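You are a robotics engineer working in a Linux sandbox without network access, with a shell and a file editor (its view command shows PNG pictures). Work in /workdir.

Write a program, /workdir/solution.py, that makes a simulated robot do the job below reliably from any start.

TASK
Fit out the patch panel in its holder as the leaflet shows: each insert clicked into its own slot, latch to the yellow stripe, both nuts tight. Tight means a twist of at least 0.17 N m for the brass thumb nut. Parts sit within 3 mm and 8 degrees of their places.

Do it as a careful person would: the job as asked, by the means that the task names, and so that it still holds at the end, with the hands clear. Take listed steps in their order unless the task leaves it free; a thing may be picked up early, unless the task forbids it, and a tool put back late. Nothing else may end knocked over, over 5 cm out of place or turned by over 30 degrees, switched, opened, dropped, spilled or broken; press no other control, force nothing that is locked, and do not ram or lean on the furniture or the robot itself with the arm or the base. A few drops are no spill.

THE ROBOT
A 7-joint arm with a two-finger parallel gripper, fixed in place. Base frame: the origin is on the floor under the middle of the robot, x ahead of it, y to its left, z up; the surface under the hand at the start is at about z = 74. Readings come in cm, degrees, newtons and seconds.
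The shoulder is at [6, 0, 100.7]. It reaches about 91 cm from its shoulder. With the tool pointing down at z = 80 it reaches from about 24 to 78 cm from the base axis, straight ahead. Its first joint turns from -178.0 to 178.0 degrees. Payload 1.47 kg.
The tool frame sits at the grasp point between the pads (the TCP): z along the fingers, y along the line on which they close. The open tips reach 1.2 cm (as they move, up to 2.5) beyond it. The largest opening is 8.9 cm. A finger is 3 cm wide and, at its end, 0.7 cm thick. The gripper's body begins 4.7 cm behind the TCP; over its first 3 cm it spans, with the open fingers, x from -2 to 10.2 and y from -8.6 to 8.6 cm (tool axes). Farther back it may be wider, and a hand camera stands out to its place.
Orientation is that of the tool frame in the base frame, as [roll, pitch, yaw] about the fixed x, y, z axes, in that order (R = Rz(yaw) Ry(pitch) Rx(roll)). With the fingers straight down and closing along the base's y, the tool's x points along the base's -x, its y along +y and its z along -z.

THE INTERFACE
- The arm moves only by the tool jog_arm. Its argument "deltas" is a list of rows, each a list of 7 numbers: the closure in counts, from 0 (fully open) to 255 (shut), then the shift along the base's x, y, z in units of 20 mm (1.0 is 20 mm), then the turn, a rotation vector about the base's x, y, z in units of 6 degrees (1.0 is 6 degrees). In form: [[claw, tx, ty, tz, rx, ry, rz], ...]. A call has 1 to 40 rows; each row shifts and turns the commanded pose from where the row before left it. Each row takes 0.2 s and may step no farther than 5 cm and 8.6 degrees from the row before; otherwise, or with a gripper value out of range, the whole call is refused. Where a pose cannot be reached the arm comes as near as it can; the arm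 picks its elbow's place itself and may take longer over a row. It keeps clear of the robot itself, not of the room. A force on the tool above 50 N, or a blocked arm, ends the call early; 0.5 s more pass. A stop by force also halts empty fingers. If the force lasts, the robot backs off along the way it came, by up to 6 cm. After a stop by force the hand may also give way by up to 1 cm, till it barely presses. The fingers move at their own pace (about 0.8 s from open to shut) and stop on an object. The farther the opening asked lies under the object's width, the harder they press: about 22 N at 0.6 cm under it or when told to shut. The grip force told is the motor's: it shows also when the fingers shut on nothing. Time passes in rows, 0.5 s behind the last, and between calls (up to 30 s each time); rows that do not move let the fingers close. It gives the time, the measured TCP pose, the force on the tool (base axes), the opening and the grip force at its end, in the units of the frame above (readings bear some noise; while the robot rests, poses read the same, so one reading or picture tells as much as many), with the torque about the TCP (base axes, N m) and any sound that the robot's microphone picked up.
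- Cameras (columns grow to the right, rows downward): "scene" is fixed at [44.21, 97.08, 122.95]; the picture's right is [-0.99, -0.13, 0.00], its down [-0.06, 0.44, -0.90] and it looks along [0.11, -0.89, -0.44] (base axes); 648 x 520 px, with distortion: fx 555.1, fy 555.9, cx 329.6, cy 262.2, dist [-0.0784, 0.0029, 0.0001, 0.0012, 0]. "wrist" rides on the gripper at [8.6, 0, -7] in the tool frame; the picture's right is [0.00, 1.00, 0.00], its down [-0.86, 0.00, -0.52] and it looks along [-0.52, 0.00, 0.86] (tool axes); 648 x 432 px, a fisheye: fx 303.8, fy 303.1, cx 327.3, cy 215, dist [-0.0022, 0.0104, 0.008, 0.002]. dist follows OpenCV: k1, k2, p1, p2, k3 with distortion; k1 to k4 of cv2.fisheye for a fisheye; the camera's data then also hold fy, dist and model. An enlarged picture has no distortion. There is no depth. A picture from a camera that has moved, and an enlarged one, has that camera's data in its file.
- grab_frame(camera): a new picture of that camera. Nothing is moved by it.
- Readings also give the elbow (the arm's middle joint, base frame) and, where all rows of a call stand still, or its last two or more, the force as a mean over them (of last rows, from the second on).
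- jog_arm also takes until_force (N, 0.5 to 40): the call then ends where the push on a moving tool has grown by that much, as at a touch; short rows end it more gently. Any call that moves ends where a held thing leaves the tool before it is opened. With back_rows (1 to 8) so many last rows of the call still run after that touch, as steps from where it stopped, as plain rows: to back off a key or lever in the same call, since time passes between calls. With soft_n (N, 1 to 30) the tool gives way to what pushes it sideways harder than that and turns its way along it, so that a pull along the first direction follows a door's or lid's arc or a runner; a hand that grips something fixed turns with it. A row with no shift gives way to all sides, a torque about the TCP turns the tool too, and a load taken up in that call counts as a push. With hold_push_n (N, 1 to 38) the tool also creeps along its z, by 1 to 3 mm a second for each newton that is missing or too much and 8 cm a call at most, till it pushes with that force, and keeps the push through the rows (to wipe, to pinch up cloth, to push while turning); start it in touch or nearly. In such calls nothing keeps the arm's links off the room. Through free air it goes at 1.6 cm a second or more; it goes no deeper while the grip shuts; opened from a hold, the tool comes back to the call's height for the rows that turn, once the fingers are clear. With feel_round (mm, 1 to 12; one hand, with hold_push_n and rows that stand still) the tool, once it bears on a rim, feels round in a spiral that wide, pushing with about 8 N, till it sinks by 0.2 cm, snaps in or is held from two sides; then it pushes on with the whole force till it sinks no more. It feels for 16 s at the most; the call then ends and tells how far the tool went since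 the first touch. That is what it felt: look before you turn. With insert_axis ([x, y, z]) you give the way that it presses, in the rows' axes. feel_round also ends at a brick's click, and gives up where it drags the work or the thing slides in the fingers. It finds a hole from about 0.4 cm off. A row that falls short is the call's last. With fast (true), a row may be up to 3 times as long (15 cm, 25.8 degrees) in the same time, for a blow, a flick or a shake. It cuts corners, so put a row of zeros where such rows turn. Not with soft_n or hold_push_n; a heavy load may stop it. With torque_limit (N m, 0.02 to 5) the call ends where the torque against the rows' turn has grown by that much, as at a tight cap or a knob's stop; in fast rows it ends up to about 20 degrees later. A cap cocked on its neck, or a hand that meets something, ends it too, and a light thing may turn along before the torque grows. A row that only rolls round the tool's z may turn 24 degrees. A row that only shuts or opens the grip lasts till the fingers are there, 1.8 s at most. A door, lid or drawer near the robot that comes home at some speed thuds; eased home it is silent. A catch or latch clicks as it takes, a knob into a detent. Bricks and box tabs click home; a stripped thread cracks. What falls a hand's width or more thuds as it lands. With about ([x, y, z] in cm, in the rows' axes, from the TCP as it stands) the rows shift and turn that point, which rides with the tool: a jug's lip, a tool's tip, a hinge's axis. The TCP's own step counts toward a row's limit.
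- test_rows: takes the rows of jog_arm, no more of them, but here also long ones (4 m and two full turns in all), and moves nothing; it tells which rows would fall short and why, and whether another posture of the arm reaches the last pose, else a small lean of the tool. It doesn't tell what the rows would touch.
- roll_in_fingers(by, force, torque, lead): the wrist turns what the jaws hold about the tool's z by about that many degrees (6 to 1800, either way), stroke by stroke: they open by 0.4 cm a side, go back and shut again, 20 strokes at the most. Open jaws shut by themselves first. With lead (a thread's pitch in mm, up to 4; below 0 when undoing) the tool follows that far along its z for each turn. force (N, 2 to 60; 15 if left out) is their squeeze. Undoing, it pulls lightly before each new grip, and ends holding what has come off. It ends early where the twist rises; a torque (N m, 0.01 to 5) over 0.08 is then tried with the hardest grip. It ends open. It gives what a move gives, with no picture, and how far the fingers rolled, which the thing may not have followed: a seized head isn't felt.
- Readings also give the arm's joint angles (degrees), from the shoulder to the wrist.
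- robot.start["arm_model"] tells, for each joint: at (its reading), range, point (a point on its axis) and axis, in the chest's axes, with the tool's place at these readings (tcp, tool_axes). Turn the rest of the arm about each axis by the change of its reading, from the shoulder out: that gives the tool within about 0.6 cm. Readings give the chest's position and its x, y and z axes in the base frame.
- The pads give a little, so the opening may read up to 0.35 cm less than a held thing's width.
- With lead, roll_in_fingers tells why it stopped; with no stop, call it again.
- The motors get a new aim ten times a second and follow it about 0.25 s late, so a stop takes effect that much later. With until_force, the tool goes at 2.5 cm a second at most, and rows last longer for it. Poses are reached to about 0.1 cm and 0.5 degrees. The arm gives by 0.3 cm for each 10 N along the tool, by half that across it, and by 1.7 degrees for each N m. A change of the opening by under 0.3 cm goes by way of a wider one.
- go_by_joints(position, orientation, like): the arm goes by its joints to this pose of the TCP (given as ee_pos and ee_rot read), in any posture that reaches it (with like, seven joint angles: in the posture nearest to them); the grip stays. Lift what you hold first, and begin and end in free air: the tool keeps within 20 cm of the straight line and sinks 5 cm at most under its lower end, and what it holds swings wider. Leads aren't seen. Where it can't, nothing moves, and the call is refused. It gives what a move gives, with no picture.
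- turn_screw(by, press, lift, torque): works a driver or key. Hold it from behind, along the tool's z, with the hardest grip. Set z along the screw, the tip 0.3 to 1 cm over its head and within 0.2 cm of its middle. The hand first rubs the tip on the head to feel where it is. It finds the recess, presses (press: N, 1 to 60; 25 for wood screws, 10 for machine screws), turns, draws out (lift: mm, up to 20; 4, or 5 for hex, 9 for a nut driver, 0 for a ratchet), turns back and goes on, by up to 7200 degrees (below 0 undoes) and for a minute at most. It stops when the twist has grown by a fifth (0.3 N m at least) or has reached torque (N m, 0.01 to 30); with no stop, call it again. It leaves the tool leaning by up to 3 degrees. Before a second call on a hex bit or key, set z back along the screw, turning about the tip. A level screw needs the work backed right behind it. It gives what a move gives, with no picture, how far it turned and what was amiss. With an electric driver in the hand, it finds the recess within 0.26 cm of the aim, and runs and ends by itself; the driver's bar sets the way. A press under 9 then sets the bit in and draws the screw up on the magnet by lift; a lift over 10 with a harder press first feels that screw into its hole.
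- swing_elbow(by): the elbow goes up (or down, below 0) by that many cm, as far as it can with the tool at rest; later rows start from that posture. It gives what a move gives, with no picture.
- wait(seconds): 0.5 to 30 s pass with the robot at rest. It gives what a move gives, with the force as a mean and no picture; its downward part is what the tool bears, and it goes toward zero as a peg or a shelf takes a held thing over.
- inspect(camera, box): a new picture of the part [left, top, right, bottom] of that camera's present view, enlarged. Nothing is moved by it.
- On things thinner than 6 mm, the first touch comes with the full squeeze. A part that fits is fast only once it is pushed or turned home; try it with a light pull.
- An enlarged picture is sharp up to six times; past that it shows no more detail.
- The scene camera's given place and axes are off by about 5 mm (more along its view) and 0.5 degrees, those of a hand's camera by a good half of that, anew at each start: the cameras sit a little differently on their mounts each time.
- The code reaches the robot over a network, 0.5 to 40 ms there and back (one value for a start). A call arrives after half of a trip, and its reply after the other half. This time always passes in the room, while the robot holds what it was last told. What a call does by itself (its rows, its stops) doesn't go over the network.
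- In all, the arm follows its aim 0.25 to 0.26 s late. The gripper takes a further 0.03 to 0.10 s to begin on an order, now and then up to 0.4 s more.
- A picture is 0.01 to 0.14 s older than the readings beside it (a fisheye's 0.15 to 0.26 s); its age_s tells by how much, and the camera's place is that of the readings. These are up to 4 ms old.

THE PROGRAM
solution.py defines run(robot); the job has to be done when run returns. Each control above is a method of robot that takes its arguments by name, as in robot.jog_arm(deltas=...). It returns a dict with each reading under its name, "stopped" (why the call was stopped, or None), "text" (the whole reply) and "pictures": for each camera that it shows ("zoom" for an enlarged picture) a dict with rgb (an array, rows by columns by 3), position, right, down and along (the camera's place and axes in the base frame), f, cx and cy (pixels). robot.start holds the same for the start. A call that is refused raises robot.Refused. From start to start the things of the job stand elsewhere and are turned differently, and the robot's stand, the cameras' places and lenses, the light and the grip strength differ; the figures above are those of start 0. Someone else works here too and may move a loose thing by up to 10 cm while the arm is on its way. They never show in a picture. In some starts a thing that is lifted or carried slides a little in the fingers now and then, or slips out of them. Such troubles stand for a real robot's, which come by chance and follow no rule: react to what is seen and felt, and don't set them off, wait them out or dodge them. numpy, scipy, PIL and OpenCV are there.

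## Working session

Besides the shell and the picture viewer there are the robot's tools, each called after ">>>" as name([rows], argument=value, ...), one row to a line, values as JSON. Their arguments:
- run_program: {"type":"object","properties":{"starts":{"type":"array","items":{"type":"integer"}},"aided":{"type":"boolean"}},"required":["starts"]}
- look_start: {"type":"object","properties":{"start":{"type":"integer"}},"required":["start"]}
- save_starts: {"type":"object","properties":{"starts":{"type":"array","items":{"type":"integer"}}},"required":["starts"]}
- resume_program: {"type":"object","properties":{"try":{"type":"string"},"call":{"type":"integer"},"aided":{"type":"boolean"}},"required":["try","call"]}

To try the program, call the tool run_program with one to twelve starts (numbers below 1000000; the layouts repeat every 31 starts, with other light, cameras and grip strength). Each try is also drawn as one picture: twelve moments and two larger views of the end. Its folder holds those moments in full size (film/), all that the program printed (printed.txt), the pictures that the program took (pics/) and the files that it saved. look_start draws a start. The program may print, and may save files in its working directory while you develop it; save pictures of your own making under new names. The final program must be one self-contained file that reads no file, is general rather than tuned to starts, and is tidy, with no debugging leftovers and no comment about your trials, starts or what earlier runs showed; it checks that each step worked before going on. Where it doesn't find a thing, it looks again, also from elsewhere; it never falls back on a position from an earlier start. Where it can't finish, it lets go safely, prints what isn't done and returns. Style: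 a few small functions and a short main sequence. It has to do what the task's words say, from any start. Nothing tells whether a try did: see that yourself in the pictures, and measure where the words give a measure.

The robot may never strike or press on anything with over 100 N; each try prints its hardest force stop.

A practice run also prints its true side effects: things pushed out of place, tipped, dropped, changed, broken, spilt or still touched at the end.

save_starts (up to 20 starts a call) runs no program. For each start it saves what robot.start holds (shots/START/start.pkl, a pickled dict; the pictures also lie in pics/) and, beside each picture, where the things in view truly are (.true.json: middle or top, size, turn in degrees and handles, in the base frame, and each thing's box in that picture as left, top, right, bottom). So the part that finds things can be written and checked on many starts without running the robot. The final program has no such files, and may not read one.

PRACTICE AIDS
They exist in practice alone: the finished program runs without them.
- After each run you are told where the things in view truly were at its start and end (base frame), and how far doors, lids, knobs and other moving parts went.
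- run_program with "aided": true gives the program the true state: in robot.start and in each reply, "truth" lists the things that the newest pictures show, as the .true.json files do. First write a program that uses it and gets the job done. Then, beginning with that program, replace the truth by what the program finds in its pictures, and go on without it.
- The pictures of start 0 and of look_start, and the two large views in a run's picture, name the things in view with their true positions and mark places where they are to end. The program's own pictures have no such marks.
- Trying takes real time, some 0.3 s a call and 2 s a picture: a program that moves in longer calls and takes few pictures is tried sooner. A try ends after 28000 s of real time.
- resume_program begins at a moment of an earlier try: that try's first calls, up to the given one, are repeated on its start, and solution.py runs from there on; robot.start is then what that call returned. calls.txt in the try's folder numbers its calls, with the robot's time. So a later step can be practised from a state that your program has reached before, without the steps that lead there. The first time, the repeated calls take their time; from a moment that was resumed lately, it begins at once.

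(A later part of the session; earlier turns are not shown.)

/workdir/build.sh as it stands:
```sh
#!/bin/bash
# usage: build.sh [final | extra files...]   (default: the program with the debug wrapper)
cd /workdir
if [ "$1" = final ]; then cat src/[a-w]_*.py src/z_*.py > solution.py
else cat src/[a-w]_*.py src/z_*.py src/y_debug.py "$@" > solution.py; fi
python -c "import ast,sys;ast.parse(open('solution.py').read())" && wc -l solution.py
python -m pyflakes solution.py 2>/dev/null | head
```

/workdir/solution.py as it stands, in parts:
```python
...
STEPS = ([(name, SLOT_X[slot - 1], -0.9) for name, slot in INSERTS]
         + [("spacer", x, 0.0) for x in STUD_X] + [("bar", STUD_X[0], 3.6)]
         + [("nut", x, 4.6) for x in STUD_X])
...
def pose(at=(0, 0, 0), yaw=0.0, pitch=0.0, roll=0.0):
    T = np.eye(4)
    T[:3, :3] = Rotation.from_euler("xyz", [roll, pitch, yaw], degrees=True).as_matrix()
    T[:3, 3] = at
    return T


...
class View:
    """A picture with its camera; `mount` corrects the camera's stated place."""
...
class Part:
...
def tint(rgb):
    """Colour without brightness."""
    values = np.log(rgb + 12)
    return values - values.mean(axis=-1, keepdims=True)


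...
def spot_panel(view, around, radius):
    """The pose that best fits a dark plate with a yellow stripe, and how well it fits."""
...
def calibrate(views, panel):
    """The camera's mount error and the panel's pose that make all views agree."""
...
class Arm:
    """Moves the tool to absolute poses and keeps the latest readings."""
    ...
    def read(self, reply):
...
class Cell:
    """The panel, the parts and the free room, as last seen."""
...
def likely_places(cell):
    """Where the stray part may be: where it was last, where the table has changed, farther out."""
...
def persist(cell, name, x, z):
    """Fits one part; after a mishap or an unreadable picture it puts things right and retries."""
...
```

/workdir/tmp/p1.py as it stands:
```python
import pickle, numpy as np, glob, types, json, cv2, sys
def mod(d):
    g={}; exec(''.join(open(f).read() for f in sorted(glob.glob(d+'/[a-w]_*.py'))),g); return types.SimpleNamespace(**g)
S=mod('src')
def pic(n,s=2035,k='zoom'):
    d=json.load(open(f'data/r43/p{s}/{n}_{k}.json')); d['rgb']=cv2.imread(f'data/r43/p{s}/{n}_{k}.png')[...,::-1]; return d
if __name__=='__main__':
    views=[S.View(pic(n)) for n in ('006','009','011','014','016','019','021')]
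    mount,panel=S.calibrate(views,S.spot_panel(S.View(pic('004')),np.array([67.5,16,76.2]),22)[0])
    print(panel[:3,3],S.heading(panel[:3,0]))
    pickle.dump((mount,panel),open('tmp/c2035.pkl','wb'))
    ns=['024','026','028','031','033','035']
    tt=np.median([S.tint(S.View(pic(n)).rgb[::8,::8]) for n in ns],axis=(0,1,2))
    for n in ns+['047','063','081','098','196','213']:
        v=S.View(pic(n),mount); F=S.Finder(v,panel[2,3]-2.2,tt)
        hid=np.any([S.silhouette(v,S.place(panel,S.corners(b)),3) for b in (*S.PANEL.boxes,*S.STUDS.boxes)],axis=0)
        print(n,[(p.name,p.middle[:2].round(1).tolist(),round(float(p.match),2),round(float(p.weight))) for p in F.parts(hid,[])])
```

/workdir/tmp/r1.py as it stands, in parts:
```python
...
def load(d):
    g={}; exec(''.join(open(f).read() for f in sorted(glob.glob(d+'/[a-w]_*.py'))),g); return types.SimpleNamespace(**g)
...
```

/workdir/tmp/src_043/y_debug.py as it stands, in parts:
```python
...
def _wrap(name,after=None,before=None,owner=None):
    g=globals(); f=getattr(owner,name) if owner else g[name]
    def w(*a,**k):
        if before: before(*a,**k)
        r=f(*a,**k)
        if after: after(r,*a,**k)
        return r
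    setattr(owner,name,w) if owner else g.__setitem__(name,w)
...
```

>>> run_program(starts=[2035,2040,2050,2051,2052,2053,2054,2055])

```text
start 2035: the program ran to its end; ended at 687 s after 420 calls; force stops 0; side effects: none; picture: runs/044_start2035/film.png
truly, at the start (base frame, cm): cable bar middle [60.9, 20.8, 74.5], turned -89.0 degrees; long spacer middle [75.0, 15.0, 75.8], turned 81.0 degrees; long spacer middle [57.0, 11.9, 75.8], turned 65.0 degrees; blue keystone jack middle [49.6, 5.3, 75.6], turned -123.0 degrees; yellow keystone jack middle [67.8, 31.9, 75.6], turned 163.0 degrees; blank insert middle [75.7, 8.3, 75.2], turned -59.0 degrees; red keystone jack middle [74.4, 37.0, 75.6], turned -96.0 degrees; green keystone jack middle [57.5, -13.1, 75.6], turned 119.0 degrees; white keystone jack middle [54.0, 1.4, 75.6], turned 83.0 degrees; blank insert middle [55.8, 29.6, 75.2], turned -110.0 degrees; orange keystone jack middle [75.1, -2.6, 75.6], turned 70.0 degrees; brass thumb nut middle [56.7, 41.1, 74.7], turned 163.0 degrees; brass thumb nut middle [65.6, -17.7, 74.7], turned -8.0 degrees
truly, at the end (base frame, cm): cable bar middle [67.6, 16.0, 80.3], turned -90.0 degrees; long spacer middle [67.5, 4.7, 78.0], turned 90.0 degrees; long spacer middle [67.6, 27.3, 78.0], turned 48.0 degrees; blue keystone jack middle [67.6, 24.8, 77.0], turned -90.0 degrees; yellow keystone jack middle [67.6, 22.3, 77.0], turned -90.0 degrees; blank insert middle [67.6, 9.8, 76.6], turned -90.0 degrees; red keystone jack middle [67.6, 17.3, 77.0], turned -90.0 degrees; green keystone jack middle [67.6, 14.8, 77.0], turned -90.0 degrees; white keystone jack middle [67.6, 12.3, 77.0], turned -90.0 degrees; blank insert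 middle [67.6, 19.8, 76.6], turned -90.0 degrees; orange keystone jack middle [67.6, 7.3, 77.0], turned -90.0 degrees; brass thumb nut middle [67.5, 27.3, 81.5], turned 119.0 degrees; brass thumb nut middle [67.5, 4.7, 81.5], turned -152.0 degrees; patch panel middle [67.5, 16.0, 78.6], turned -90.0 degrees; patch panel leaflet middle [91.3, 14.0, 87.3], turned -96.0 degrees; first orange patch plug latch middle [70.5, -22.7, 75.0], turned to -0.0 degrees (shut 0.0, open 8.0)
truly, parts that move: first orange patch plug latch turns from 0 (shut) to 8 (open) degrees: -0 at the start, -0 to -0 on the way, -0 at the end

start 2040: the program ran to its end; ended at 872 s after 548 calls; force stops 0; side effects: none; picture: runs/044_start2040/film.png
truly, at the start (base frame, cm): cable bar middle [64.1, 9.8, 74.5], turned -87.0 degrees; long spacer middle [78.6, 39.9, 75.8], turned -102.0 degrees; long spacer middle [76.3, -9.1, 75.8], turned 163.0 degrees; blue keystone jack middle [59.7, 38.2, 75.6], turned -104.0 degrees; yellow keystone jack middle [48.9, 33.9, 75.6], turned 17.0 degrees; blank insert middle [58.3, 15.8, 75.2], turned -57.0 degrees; red keystone jack middle [65.8, 40.4, 75.6], turned 30.0 degrees; green keystone jack middle [80.9, 13.1, 75.6], turned 151.0 degrees; white keystone jack middle [80.3, -2.0, 75.6], turned 156.0 degrees; blank insert middle [53.7, 11.7, 75.2], turned 8.0 degrees; orange keystone jack middle [82.4, 42.5, 75.6], turned 0.0 degrees; brass thumb nut middle [64.2, 35.2, 74.7], turned -99.0 degrees; brass thumb nut middle [64.9, -14.3, 74.7], turned -171.0 degrees; orange patch lead middle [64.5, -27.3, 74.3]; first orange patch plug middle [74.1, -22.7, 74.5], turned -90.0 degrees; second orange patch plug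 middle [74.1, -31.9, 74.5], turned -90.0 degrees
truly, at the end (base frame, cm): cable bar middle [72.5, 15.9, 80.3], turned -90.0 degrees; long spacer middle [72.5, 4.7, 78.0], turned 157.0 degrees; long spacer middle [72.5, 27.3, 78.0], turned -179.0 degrees; blue keystone jack middle [72.6, 24.7, 77.0], turned -90.0 degrees; yellow keystone jack middle [72.6, 22.2, 77.0], turned -90.0 degrees; blank insert middle [72.6, 19.7, 76.6], turned -91.0 degrees; red keystone jack middle [72.6, 17.2, 77.0], turned -91.0 degrees; green keystone jack middle [72.6, 14.7, 77.0], turned -91.0 degrees; white keystone jack middle [72.6, 12.2, 77.0], turned -90.0 degrees; blank insert middle [72.6, 9.7, 76.6], turned -90.0 degrees; orange keystone jack middle [72.5, 7.2, 77.0], turned -90.0 degrees; brass thumb nut middle [72.4, 4.7, 81.5], turned -173.0 degrees; brass thumb nut middle [72.5, 27.3, 81.5], turned 28.0 degrees; patch panel middle [72.5, 16.0, 78.6], turned -90.0 degrees; patch panel leaflet middle [94.8, 10.1, 87.3], turned -89.0 degrees; first orange patch plug latch middle [75.5, -22.7, 75.0], turned to -0.0 degrees (shut 0.0, open 8.0)
truly, parts that move: first orange patch plug latch turns from 0 (shut) to 8 (open) degrees: -0 at the start, -0 to -0 on the way, -0 at the end

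start 2050: the program ran to its end; ended at 1012 s after 598 calls; force stops 0; side effects: none; picture: runs/044_start2050/film.png
truly, at the start (base frame, cm): cable bar middle [56.8, -27.4, 74.5], turned -127.0 degrees; long spacer middle [81.7, -23.7, 75.8], turned 153.0 degrees; long spacer middle [46.5, -22.9, 75.8], turned -178.0 degrees; blue keystone jack middle [72.7, -29.4, 75.6], turned 155.0 degrees; yellow keystone jack middle [70.5, -35.8, 75.6], turned 96.0 degrees; blank insert middle [53.3, -22.4, 75.2], turned 25.0 degrees; red keystone jack middle [77.6, -13.6, 75.6], turned -120.0 degrees; green keystone jack middle [49.7, -50.7, 75.6], turned 105.0 degrees; white keystone jack middle [46.0, -56.4, 75.6], turned -176.0 degrees; blank insert middle [59.1, -14.0, 75.2], turned 70.0 degrees; orange keystone jack middle [49.4, -12.3, 75.6], turned 111.0 degrees; brass thumb nut middle [67.0, -4.9, 74.7], turned -118.0 degrees; brass thumb nut middle [35.5, -21.5, 74.7], turned -2.0 degrees; patch panel middle [66.1, -29.4, 78.6], turned -135.0 degrees; orange patch lead middle [29.8, -54.3, 74.3]; first orange patch plug middle [39.9, -57.9, 74.5], turned -135.0 degrees
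truly, at the end (base frame, cm): cable bar middle [66.1, -29.4, 80.3], turned -135.0 degrees; long spacer middle [58.1, -37.3, 78.0], turned -21.0 degrees; long spacer middle [74.1, -21.5, 78.0], turned -179.0 degrees; blue keystone jack middle [72.4, -23.3, 77.0], turned -136.0 degrees; yellow keystone jack middle [70.6, -25.1, 77.0], turned -135.0 degrees; blank insert middle [68.8, -26.8, 76.6], turned -136.0 degrees; red keystone jack middle [67.0, -28.6, 77.0], turned -135.0 degrees; green keystone jack middle [65.3, -30.3, 77.0], turned -135.0 degrees; white keystone jack middle [63.5, -32.1, 77.0], turned -135.0 degrees; blank insert middle [61.7, -33.9, 76.6], turned -135.0 degrees; orange keystone jack middle [59.9, -35.6, 77.0], turned -135.0 degrees; brass thumb nut middle [74.1, -21.4, 81.5], turned -154.0 degrees; brass thumb nut middle [58.1, -37.4, 81.5], turned -63.0 degrees; patch panel middle [66.1, -29.4, 78.6], turned -135.0 degrees; patch panel leaflet middle [79.9, -50.5, 87.3], turned -145.0 degrees; first orange patch plug latch middle [40.8, -58.8, 75.0], turned to -0.0 degrees (shut 0.0, open 8.0)
truly, parts that move: first orange patch plug latch turns from 0 (shut) to 8 (open) degrees: -0 at the start, -0 to -0 on the way, -0 at the end; second orange patch plug latch turns from 0 (shut) to 8 (open) degrees: -0 at the start, -0 to -0 on the way, -0 at the end
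spacer: the fingers are empty
spacer: the fingers are empty

start 2051: the program ran to its end; ended at 645 s after 423 calls; force stops 0; side effects: none; picture: runs/044_start2051/film.png
truly, at the start (base frame, cm): cable bar middle [57.2, 14.0, 74.5], turned -90.0 degrees; long spacer middle [51.9, 24.6, 75.8], turned 96.0 degrees; long spacer middle [61.6, 11.1, 75.8], turned -104.0 degrees; blue keystone jack middle [69.1, -6.3, 75.6], turned -16.0 degrees; yellow keystone jack middle [75.4, 22.7, 75.6], turned 4.0 degrees; blank insert middle [60.7, 31.6, 75.2], turned 18.0 degrees; red keystone jack middle [60.6, -1.0, 75.6], turned 13.0 degrees; green keystone jack middle [75.0, -5.5, 75.6], turned -58.0 degrees; white keystone jack middle [72.5, -0.8, 75.6], turned -72.0 degrees; blank insert middle [55.7, 33.1, 75.2], turned 111.0 degrees; orange keystone jack middle [44.7, 12.9, 75.6], turned 143.0 degrees; brass thumb nut middle [65.3, 38.2, 74.7], turned 63.0 degrees; brass thumb nut middle [64.6, -5.9, 74.7], turned 113.0 degrees
truly, at the end (base frame, cm): cable bar middle [67.4, 16.1, 80.3], turned -90.0 degrees; long spacer middle [67.5, 4.8, 78.0], turned 103.0 degrees; long spacer middle [67.5, 27.4, 78.0], turned -110.0 degrees; blue keystone jack middle [67.6, 24.8, 77.0], turned -91.0 degrees; yellow keystone jack middle [67.6, 22.3, 77.0], turned -90.0 degrees; blank insert middle [67.6, 19.8, 76.6], turned -90.0 degrees; red keystone jack middle [67.6, 17.3, 77.0], turned -90.0 degrees; green keystone jack middle [67.6, 14.8, 77.0], turned -90.0 degrees; white keystone jack middle [67.6, 12.3, 77.0], turned -90.0 degrees; blank insert middle [67.6, 9.8, 76.6], turned -90.0 degrees; orange keystone jack middle [67.5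, 7.3, 77.0], turned -91.0 degrees; brass thumb nut middle [67.4, 4.8, 81.5], turned -21.0 degrees; brass thumb nut middle [67.5, 27.4, 81.5], turned 117.0 degrees; patch panel middle [67.5, 16.1, 78.6], turned -90.0 degrees; patch panel leaflet middle [88.8, 16.0, 87.3], turned -90.0 degrees; first orange patch plug latch middle [70.5, -22.7, 75.0], turned to -0.0 degrees (shut 0.0, open 8.0)
truly, parts that move: first orange patch plug latch turns from 0 (shut) to 8 (open) degrees: -0 at the start, -0 to -0 on the way, -0 at the end

start 2052: the program ran to its end; ended at 780 s after 497 calls; force stops 0; side effects: none; picture: runs/044_start2052/film.png
truly, at the start (base frame, cm): cable bar middle [19.0, 58.5, 74.5], turned 0.0 degrees; long spacer middle [-8.8, 64.1, 75.8], turned -71.0 degrees; long spacer middle [21.6, 55.0, 75.8], turned 117.0 degrees; blue keystone jack middle [16.0, 51.6, 75.6], turned 12.0 degrees; yellow keystone jack middle [-8.2, 70.0, 75.6], turned -99.0 degrees; blank insert middle [42.7, 61.0, 75.2], turned 88.0 degrees; red keystone jack middle [4.1, 47.9, 75.6], turned 25.0 degrees; green keystone jack middle [50.0, 59.5, 75.6], turned -95.0 degrees; white keystone jack middle [18.2, 45.0, 75.6], turned 49.0 degrees; blank insert middle [-1.0, 77.1, 75.2], turned -140.0 degrees; orange keystone jack middle [16.1, 62.1, 75.6], turned -31.0 degrees; brass thumb nut middle [28.7, 54.1, 74.7], turned -129.0 degrees; brass thumb nut middle [38.2, 67.9, 74.7], turned 100.0 degrees; red t-shirt middle [-33.0, 52.0, 77.3]; grey washing basket middle [-32.4, 53.0, 76.0], turned 0.0 degrees
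truly, at the end (base frame, cm): cable bar middle [19.0, 67.5, 80.3], turned -1.0 degrees; long spacer middle [30.3, 67.4, 78.0], turned -89.0 degrees; long spacer middle [7.7, 67.6, 78.0], turned 111.0 degrees; blue keystone jack middle [10.3, 67.6, 77.0], turned 0.0 degrees; yellow keystone jack middle [12.8, 67.6, 77.0], turned 0.0 degrees; blank insert middle [15.3, 67.6, 76.6], turned 0.0 degrees; red keystone jack middle [17.8, 67.6, 77.0], turned -1.0 degrees; green keystone jack middle [20.3, 67.6, 77.0], turned 0.0 degrees; white keystone jack middle [22.8, 67.6, 77.0], turned 0.0 degrees; blank insert middle [25.3, 67.5, 76.6], turned -1.0 degrees; orange keystone jack middle [27.8, 67.5, 77.0], turned -1.0 degrees; brass thumb nut middle [7.7, 67.5, 81.5], turned -136.0 degrees; brass thumb nut middle [30.3, 67.4, 81.5], turned 127.0 degrees; patch panel middle [19.0, 67.5, 78.6], turned 0.0 degrees; patch panel leaflet middle [29.2, 89.7, 87.3], turned -2.0 degrees
truly, parts that move: first orange patch plug latch turns from 0 (shut) to 8 (open) degrees: -0 at the start, -0 to -0 on the way, -0 at the end

start 2053: the program ran to its end; ended at 638 s after 401 calls; force stops 0; side effects: none; picture: runs/044_start2053/film.png
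truly, at the start (base frame, cm): cable bar middle [50.7, 61.3, 74.5], turned -2.0 degrees; long spacer middle [49.9, 40.6, 75.8], turned 111.0 degrees; long spacer middle [55.1, 3.7, 75.8], turned 67.0 degrees; blue keystone jack middle [46.6, 23.7, 75.6], turned -126.0 degrees; yellow keystone jack middle [51.8, 51.0, 75.6], turned -93.0 degrees; blank insert middle [51.3, 9.7, 75.2], turned 85.0 degrees; red keystone jack middle [40.5, 28.8, 75.6], turned 167.0 degrees; green keystone jack middle [69.7, 5.4, 75.6], turned 78.0 degrees; white keystone jack middle [63.4, 1.3, 75.6], turned 41.0 degrees; blank insert middle [47.7, 35.2, 75.2], turned 104.0 degrees; orange keystone jack middle [43.6, 52.6, 75.6], turned -150.0 degrees; brass thumb nut middle [55.1, 28.2, 74.7], turned -66.0 degrees; brass thumb nut middle [62.3, 11.2, 74.7], turned 82.0 degrees; patch panel middle [62.5, 31.0, 78.6], turned -90.0 degrees
truly, at the end (base frame, cm): cable bar middle [62.4, 31.0, 80.3], turned -90.0 degrees; long spacer middle [62.5, 42.3, 78.0], turned 101.0 degrees; long spacer middle [62.4, 19.7, 78.0], turned 93.0 degrees; blue keystone jack middle [62.6, 39.7, 77.0], turned -90.0 degrees; yellow keystone jack middle [62.5, 37.2, 77.0], turned -90.0 degrees; blank insert middle [62.5, 24.7, 76.6], turned -91.0 degrees; red keystone jack middle [62.5, 32.2, 77.0], turned -90.0 degrees; green keystone jack middle [62.5, 29.7, 77.0], turned -91.0 degrees; white keystone jack middle [62.5, 27.2, 77.0], turned -90.0 degrees; blank insert middle [62.5, 34.7, 76.6], turned -90.0 degrees; orange keystone jack middle [62.5, 22.2, 77.0], turned -91.0 degrees; brass thumb nut middle [62.5, 42.3, 81.5], turned -139.0 degrees; brass thumb nut middle [62.4, 19.7, 81.5], turned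 38.0 degrees; patch panel middle [62.5, 31.0, 78.6], turned -90.0 degrees; patch panel leaflet middle [86.5, 29.7, 87.3], turned -95.0 degrees; first orange patch plug latch middle [65.5, -7.7, 75.0], turned to -0.0 degrees (shut 0.0, open 8.0)
truly, parts that move: first orange patch plug latch turns from 0 (shut) to 8 (open) degrees: -0 at the start, -0 to -0 on the way, -0 at the end; second orange patch plug latch turns from 0 (shut) to 8 (open) degrees: -0 at the start, -0 to -0 on the way, -0 at the end

start 2054: the program ran to its end; ended at 723 s after 464 calls; force stops 0; side effects: none; picture: runs/044_start2054/film.png
truly, at the start (base frame, cm): cable bar middle [48.8, -9.3, 74.5], turned 173.0 degrees; long spacer middle [69.3, 20.4, 75.8], turned 151.0 degrees; long spacer middle [50.6, -20.7, 75.8], turned 143.0 degrees; blue keystone jack middle [77.8, 7.2, 75.6], turned -34.0 degrees; yellow keystone jack middle [52.5, -0.2, 75.6], turned 20.0 degrees; blank insert middle [51.2, -27.0, 75.2], turned 103.0 degrees; red keystone jack middle [50.3, 6.1, 75.6], turned -109.0 degrees; green keystone jack middle [77.2, -6.6, 75.6], turned -6.0 degrees; white keystone jack middle [66.3, -14.9, 75.6], turned -67.0 degrees; blank insert middle [54.1, 12.1, 75.2], turned -83.0 degrees; orange keystone jack middle [75.1, 17.4, 75.6], turned -76.0 degrees; brass thumb nut middle [55.6, 17.9, 74.7], turned -3.0 degrees; brass thumb nut middle [68.3, -28.9, 74.7], turned -53.0 degrees; patch panel middle [67.5, 1.0, 78.6], turned -90.0 degrees
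truly, at the end (base frame, cm): cable bar middle [67.6, 1.1, 80.3], turned 90.0 degrees; long spacer middle [67.6, 12.3, 78.0], turned 129.0 degrees; long spacer middle [67.4, -10.3, 78.0], turned -172.0 degrees; blue keystone jack middle [67.6, 9.8, 77.0], turned -90.0 degrees; yellow keystone jack middle [67.6, 7.3, 77.0], turned -90.0 degrees; blank insert middle [67.6, -5.2, 76.6], turned -90.0 degrees; red keystone jack middle [67.6, 2.3, 77.0], turned -90.0 degrees; green keystone jack middle [67.6, -0.2, 77.0], turned -90.0 degrees; white keystone jack middle [67.6, -2.7, 77.0], turned -90.0 degrees; blank insert middle [67.6, 4.8, 76.6], turned -90.0 degrees; orange keystone jack middle [67.6, -7.7, 77.0], turned -90.0 degrees; brass thumb nut middle [67.5, 12.3, 81.5], turned 143.0 degrees; brass thumb nut middle [67.5, -10.3, 81.5], turned -81.0 degrees; patch panel middle [67.5, 1.0, 78.6], turned -90.0 degrees; patch panel leaflet middle [93.0, 1.8, 87.3], turned -90.0 degrees; first orange patch plug latch middle [70.5, -37.7, 75.0], turned to -0.0 degrees (shut 0.0, open 8.0)
truly, parts that move: first orange patch plug latch turns from 0 (shut) to 8 (open) degrees: -0 at the start, -0 to -0 on the way, -0 at the end

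start 2055: the program ran to its end; ended at 744 s after 461 calls; force stops 0; side effects: none; picture: runs/044_start2055/film.png
truly, at the start (base frame, cm): cable bar middle [53.2, 22.4, 74.5], turned 112.0 degrees; long spacer middle [51.2, 5.5, 75.8], turned -49.0 degrees; long spacer middle [42.2, 1.3, 75.8], turned 44.0 degrees; blue keystone jack middle [64.5, -2.8, 75.6], turned 24.0 degrees; yellow keystone jack middle [43.0, 7.7, 75.6], turned 155.0 degrees; blank insert middle [69.6, 19.6, 75.2], turned 127.0 degrees; red keystone jack middle [56.2, 38.8, 75.6], turned 110.0 degrees; green keystone jack middle [57.0, 3.6, 75.6], turned 142.0 degrees; white keystone jack middle [67.5, 28.5, 75.6], turned 69.0 degrees; blank insert middle [43.2, 39.5, 75.2], turned -142.0 degrees; orange keystone jack middle [69.2, 44.5, 75.6], turned -4.0 degrees; brass thumb nut middle [76.7, 39.5, 74.7], turned -72.0 degrees; brass thumb nut middle [72.0, 12.4, 74.7], turned -77.0 degrees; orange patch lead middle [54.5, -27.3, 74.3]; first orange patch plug middle [64.1, -22.7, 74.5], turned -90.0 degrees; second orange patch plug middle [64.1, -31.9, 74.5], turned -90.0 degrees
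truly, at the end (base frame, cm): cable bar middle [62.4, 16.0, 80.3], turned 90.0 degrees; long spacer middle [62.4, 4.7, 78.0], turned -40.0 degrees; long spacer middle [62.4, 27.3, 78.0], turned 50.0 degrees; blue keystone jack middle [62.6, 24.7, 77.0], turned -90.0 degrees; yellow keystone jack middle [62.5, 22.2, 77.0], turned -90.0 degrees; blank insert middle [62.5, 19.7, 76.6], turned -90.0 degrees; red keystone jack middle [62.5, 17.2, 77.0], turned -90.0 degrees; green keystone jack middle [62.5, 14.7, 77.0], turned -90.0 degrees; white keystone jack middle [62.5, 12.2, 77.0], turned -90.0 degrees; blank insert middle [62.5, 9.7, 76.6], turned -90.0 degrees; orange keystone jack middle [62.5, 7.2, 77.0], turned -90.0 degrees; brass thumb nut middle [62.4, 4.7, 81.5], turned -41.0 degrees; brass thumb nut middle [62.5, 27.3, 81.5], turned -90.0 degrees; patch panel middle [62.5, 16.0, 78.6], turned -90.0 degrees; patch panel leaflet middle [86.6, 9.6, 87.3], turned -85.0 degrees; first orange patch plug latch middle [65.5, -22.7, 75.0], turned to -0.0 degrees (shut 0.0, open 8.0)
truly, parts that move: first orange patch plug latch turns from 0 (shut) to 8 (open) degrees: -0 at the start, -0 to -0 on the way, -0 at the end
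```

```bash
cd /workdir; cp solution.py tmp/final_044.py; cp -r src tmp/src_044; cat > tmp/p4.py <<'E'
exec(open('tmp/p1.py').read().split("if __name__")[0])
views=[S.View(pic(n,2040)) for n in ('006','009','011','014','016','019','021')]
mount,panel=S.calibrate(views,S.spot_panel(S.View(pic('004',2040)),np.array([72.5,16,76.2]),22)[0])
tt=np.median([S.tint(S.View(pic(n,2040)).rgb[::8,::8]) for n in ['024','026','028','031','033','035']],axis=(0,1,2))
pickle.dump((mount,panel,tt),open('tmp/c2040.pkl','wb')); print(panel[:3,3])
E
OMP_NUM_THREADS=1 python tmp/p4.py; cat > tmp/x_edge.py <<'E'

# ---- practice only: resumed with the nut by the table's edge
_wrap('lone_spots',lambda r,c,v:print('lone',v.subject[0].round(),[s.round(1) for s in r]))
def _run(robot):
    rep=robot.jog_arm(deltas=[[0,0,0,0,0,0,0]]*3)
    pic=robot.grab_frame(camera='wrist')
    robot.start={**rep,'pictures':pic['pictures']}
    arm=Arm(robot)
    arm.mount,panel,tt=_pickle.load(open('/workdir/tmp/c2040.pkl','rb'))
    cell=Cell(arm,panel); cell.table_tint=tt; _G['cell']=cell
    cell.fitted=[Part(n.split()[-1],panel@pose((x,0,z)),n.split()[0]) for n,x,z in STEPS[:-2]]
    cell.loose=[Part('nut',pose((64.2,35.2,74)),'yellow')]
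    cell.stray=Part('nut',panel@pose((0,-5,6)),'yellow')
    print(len(list(likely_places(cell))),'places')
    for step in STEPS[-2:]: print(persist(cell,*step))
E
./build.sh tmp/x_edge.py; sed -n 325,375p runs/043_start2040/calls.txt | tr '\n' ';'
```

```text
[72.48198321 16.07123685 76.28102051]
1839 solution.py
325 523.2 s jog_arm;326 525.4 s jog_arm;327 526.4 s jog_arm;328 527.3 s jog_arm;329 528.2 s jog_arm;330 530.9 s jog_arm;331 530.9 s inspect;332 531.9 s jog_arm;333 532.8 s jog_arm;334 533.7 s jog_arm;335 534.6 s jog_arm;336 536.5 s jog_arm;337 539.2 s jog_arm;338 540.2 s jog_arm;339 541.0 s jog_arm;340 542.0 s jog_arm;341 545.5 s jog_arm;342 545.5 s inspect;343 546.7 s jog_arm;344 547.6 s jog_arm;345 548.6 s jog_arm;346 550.7 s jog_arm;347 551.6 s jog_arm;348 552.7 s jog_arm;349 556.6 s jog_arm;350 557.5 s jog_arm;351 558.2 s jog_arm;352 564.0 s jog_arm;353 565.5 s jog_arm;354 565.5 s inspect;355 574.8 s jog_arm;356 575.7 s jog_arm;357 575.7 s inspect;358 579.0 s jog_arm;359 579.0 s inspect;360 582.4 s jog_arm;361 582.4 s inspect;362 586.5 s jog_arm;363 586.5 s inspect;364 591.3 s jog_arm;365 592.0 s jog_arm;366 592.0 s inspect;367 595.6 s jog_arm;368 596.3 s jog_arm;369 596.3 s inspect;370 599.2 s jog_arm;371 599.9 s jog_arm;372 599.9 s inspect;373 603.4 s jog_arm;374 604.1 s jog_arm;375 604.1 s inspect;
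```

>>> resume_program(try="043_start2040", call=370)

```text
start 2040: the program ran to its end; ended at 1117 s after 315 calls; force stops 0; side effects: none; picture: runs/045_start2040/film.png
truly, at the start (base frame, cm): cable bar middle [64.1, 9.8, 74.5], turned -87.0 degrees; long spacer middle [78.6, 39.9, 75.8], turned -102.0 degrees; long spacer middle [76.3, -9.1, 75.8], turned 163.0 degrees; blue keystone jack middle [59.7, 38.2, 75.6], turned -104.0 degrees; yellow keystone jack middle [48.9, 33.9, 75.6], turned 17.0 degrees; blank insert middle [58.3, 15.8, 75.2], turned -57.0 degrees; red keystone jack middle [65.8, 40.4, 75.6], turned 30.0 degrees; green keystone jack middle [80.9, 13.1, 75.6], turned 151.0 degrees; white keystone jack middle [80.3, -2.0, 75.6], turned 156.0 degrees; blank insert middle [53.7, 11.7, 75.2], turned 8.0 degrees; orange keystone jack middle [82.4, 42.5, 75.6], turned 0.0 degrees; brass thumb nut middle [64.2, 35.2, 74.7], turned -99.0 degrees; brass thumb nut middle [64.9, -14.3, 74.7], turned -171.0 degrees; orange patch lead middle [64.5, -27.3, 74.3]; first orange patch plug middle [74.1, -22.7, 74.5], turned -90.0 degrees; second orange patch plug middle [74.1, -31.9, 74.5], turned -90.0 degrees
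truly, at the end (base frame, cm): cable bar middle [72.5, 15.9, 80.3], turned -90.0 degrees; long spacer middle [72.5, 4.7, 78.0], turned 165.0 degrees; long spacer middle [72.6, 27.3, 78.0], turned 173.0 degrees; blue keystone jack middle [72.6, 24.7, 77.0], turned -90.0 degrees; yellow keystone jack middle [72.6, 22.2, 77.0], turned -90.0 degrees; blank insert middle [72.6, 19.7, 76.6], turned -90.0 degrees; red keystone jack middle [72.6, 17.2, 77.0], turned -90.0 degrees; green keystone jack middle [72.6, 14.7, 77.0], turned -90.0 degrees; white keystone jack middle [72.6, 12.2, 77.0], turned -90.0 degrees; blank insert middle [72.6, 9.7, 76.6], turned -90.0 degrees; orange keystone jack middle [72.6, 7.2, 77.0], turned -90.0 degrees; brass thumb nut middle [72.5, 4.7, 81.5], turned -159.0 degrees; brass thumb nut middle [72.5, 27.3, 81.5], turned -28.0 degrees; patch panel middle [72.5, 16.0, 78.6], turned -90.0 degrees; patch panel leaflet middle [94.8, 10.1, 87.3], turned -89.0 degrees; first orange patch plug middle [74.1, -22.7, 74.5], turned -90.0 degrees
lone [38. -0. 74.] []
lone [38. 24. 74.] [array([35. , 25.5, 75.4])]
lone [ 38. -24.  74.] []
lone [38. 48. 74.] []
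lone [ 38. -48.  74.] []
1 places
lone [38. -0. 74.] []
lone [38. 24. 74.] [array([35. , 25.5, 75.4])]
nut: the fingers are empty
lone [38. -0. 74.] []
lone [38. 24. 74.] [array([34.6, 24.8, 75.4])]
True
True
calls 315 sim 1117.4 real 1366 cpu 19 MB 297
```

```bash
cd /workdir; ./build.sh final; cmp solution.py tmp/final_044.py && echo same; head -32 runs/045_start2040/log.txt | cut -c1-170; sed -n 22,36p runs/045_start2040/calls.log | cut -c1-210
```

```text
1748 solution.py
same
  25   646   FREE FIT [-9.4, -37.4, -1.1] tilt 89 m 0.64 w 239 4 views
  25   646  EX [-9.3, -37.5] nut None
  33   662  holds nut 2.46 of 2.55 [-1.67, 0.0, 2.83] twist -123.9
  33   662  TOOK cost 19.63 lean [3.81, -17.59, 0.0]
  33   662   rest cost 1.71 lean [60.0, -0.08, 0.0]
  34   664 TROUBLE the fingers are empty
  34   664 FREE HAND nut 0.0
  49   691   FREE FIT [-8.7, -37.7, -1.6] tilt 179 m 0.83 w 390 4 views
  49   691  EX [-8.7, -37.9] nut None
  55   705  holds nut 2.34 of 2.4 [-0.43, 0.0, 2.27] twist -157.4
  55   705  TOOK cost 38.88 lean [55.01, 23.96, 0.0]
  55   705   rest cost 2.1 lean [-0.03, -24.0, -0.0]
  63   720  set down [-12.0, -27.0, -1.1] tilt 96.76 None
  75   746   FREE FIT [-12.0, -27.2, -1.0] tilt 90 m 0.72 w 252 4 views
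  75   746  EX [-12.0, -27.0] nut None
  83   764  holds nut 2.33 of 2.4 [-1.61, 0.0, 3.18] twist 27.3
  83   764  TOOK cost 12.39 lean [-0.1, 30.0, 0.0]
  83   764   rest cost 0.8 lean [-42.48, -42.37, -0.0]
  91   779  set down [-12.1, -23.9, -1.5] tilt 0.26 None
 102   800   FREE FIT [-12.0, -23.9, -1.5] tilt 2 m 0.81 w 263 4 views
 102   800  EX [-12.1, -23.9] nut None
 102   800 STEP nut -11.3
 105   805   sees [('nut', [-12.1, -23.9], 0.8, 0)]
 105   805  close look nut cost 0.0 fits [0.02, 0.05, 0.0] None
 113   814  holds nut 2.4 of 2.4 [0.03, 0.0, 2.79] twist -99.3
 115   818  panel moved [-0.06, -0.0, 0.0] -0.11 22
 118   820  over True [-0.02, 0.02, 1.6]
 119   822   press (0.6, 4) False [-0.04, 0.1, 0.62] [0.2, -1.6, -0.5] 
 120   824   press (-0.6, 4) True [-0.04, 0.04, 0.57] [1.1, 0.5, 0.4] 
 209   963  tight True 0.11
 211   965 STEP nut 11.3
 214   969   sees [('nut', [-19.1, -8.3], 0.81, 0)]
22 642.3 jog_arm rows=14 {} pos=[34.84, 25.86, 87.37] rot=[-179.9, -0.3, 41.1] F=[-0.07, -0.25, -0.19] Tz=[0.02, 0.03, 0.01] w=8.89 J7=-14.1  
23 642.3 inspect rows=0 {'box': [239, 93, 421, 275]} pos=None rot=None F=None Tz=None w=None J7=0  
24 646.5 jog_arm rows=18 {} pos=[36.6, 24.5, 88.51] rot=[-179.9, -0.4, 151.1] F=[-0.04, -0.26, 0.14] Tz=[0.01, 0.0, -0.04] w=8.89 J7=-119.7  
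25 646.5 inspect rows=0 {'box': [236, 62, 414, 240]} pos=None rot=None F=None Tz=None w=None J7=0  
26 651.2 jog_arm rows=1 {} pos=[36.59, 24.5, 88.5] rot=[-179.9, -0.4, 151.1] F=[-0.03, 0.21, -0.16] Tz=[0.0, 0.02, -0.02] w=3.58 J7=-119.7  
27 654.1 jog_arm rows=12 {} pos=[33.15, 25.06, 83.42] rot=[-179.9, 17.5, -167.9] F=[-0.13, 0.32, -0.15] Tz=[-0.03, 0.01, 0.02] w=3.58 J7=-145.6  
28 655.8 jog_arm rows=4 {'until_force': 6} pos=[33.1, 25.2, 81.03] rot=[-179.9, 17.5, -167.9] F=[0.2, -0.5, 0.2] Tz=[0.02, -0.03, 0.01] w=3.58 J7=-137.7  
29 656.7 jog_arm rows=2 {'until_force': 6} pos=[33.24, 25.16, 80.83] rot=[179.9, 18.0, -168.0] F=[-0.7, 0.4, 0.4] Tz=[0.01, 0.0, -0.02] w=3.58 J7=-136.4  
30 657.6 jog_arm rows=2 {'until_force': 6} pos=[33.37, 25.11, 80.81] rot=[179.9, 18.0, -167.5] F=[-0.2, -0.1, 0.8] Tz=[-0.01, 0.01, 0.01] w=3.58 J7=-137.1  
31 659.7 jog_arm rows=5 {'until_force': 5} pos=[33.36, 25.08, 77.25] rot=[180.0, 18.0, -167.6] F=[0.3, -1.0, 0.3] Tz=[0.02, -0.01, 0.02] w=3.58 J7=-124.1  
32 660.6 jog_arm rows=2 {'until_force': 5} pos=[33.39, 25.06, 77.37] rot=[180.0, 18.0, -167.6] F=[0.6, 0.3, -0.1] Tz=[0.0, 0.01, 0.01] w=3.58 J7=-123.9  
33 661.7 jog_arm rows=1 {} pos=[33.39, 25.06, 77.38] rot=[180.0, 18.0, -167.6] F=[0.06, -0.22, 0.17] Tz=[-0.01, 0.01, 0.0] w=2.46 J7=-123.9  
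34 663.6 jog_arm rows=27 {} pos=[33.76, 25.03, 83.57] rot=[177.8, 17.9, -170.5] F=[-0.8, 0.4, -0.3] Tz=[-0.03, -0.04, 0.0] w=0.0 J7=-143.3  stopped in row 4: the held thing left the tool; the commanded pose is 
      time_s: 663.6 | ee_pos: [33.76, 25.03, 83.57] | ee_rot: [177.8, 17.9, -170.5] | ft_force: [-0.8, 0.4, -0.3] | ft_torque: [-0.03, -0.04, 0.0] | width: 0.0 | gripper_force: 17.1 | joint angles: [8.3, -15.2,
35 664.5 jog_arm rows=1 {} pos=[33.77, 25.04, 83.58] rot=[177.8, 17.9, -170.5] F=[0.14, -0.06, 0.05] Tz=[0.0, -0.02, -0.02] w=0.99 J7=-143.2  
```

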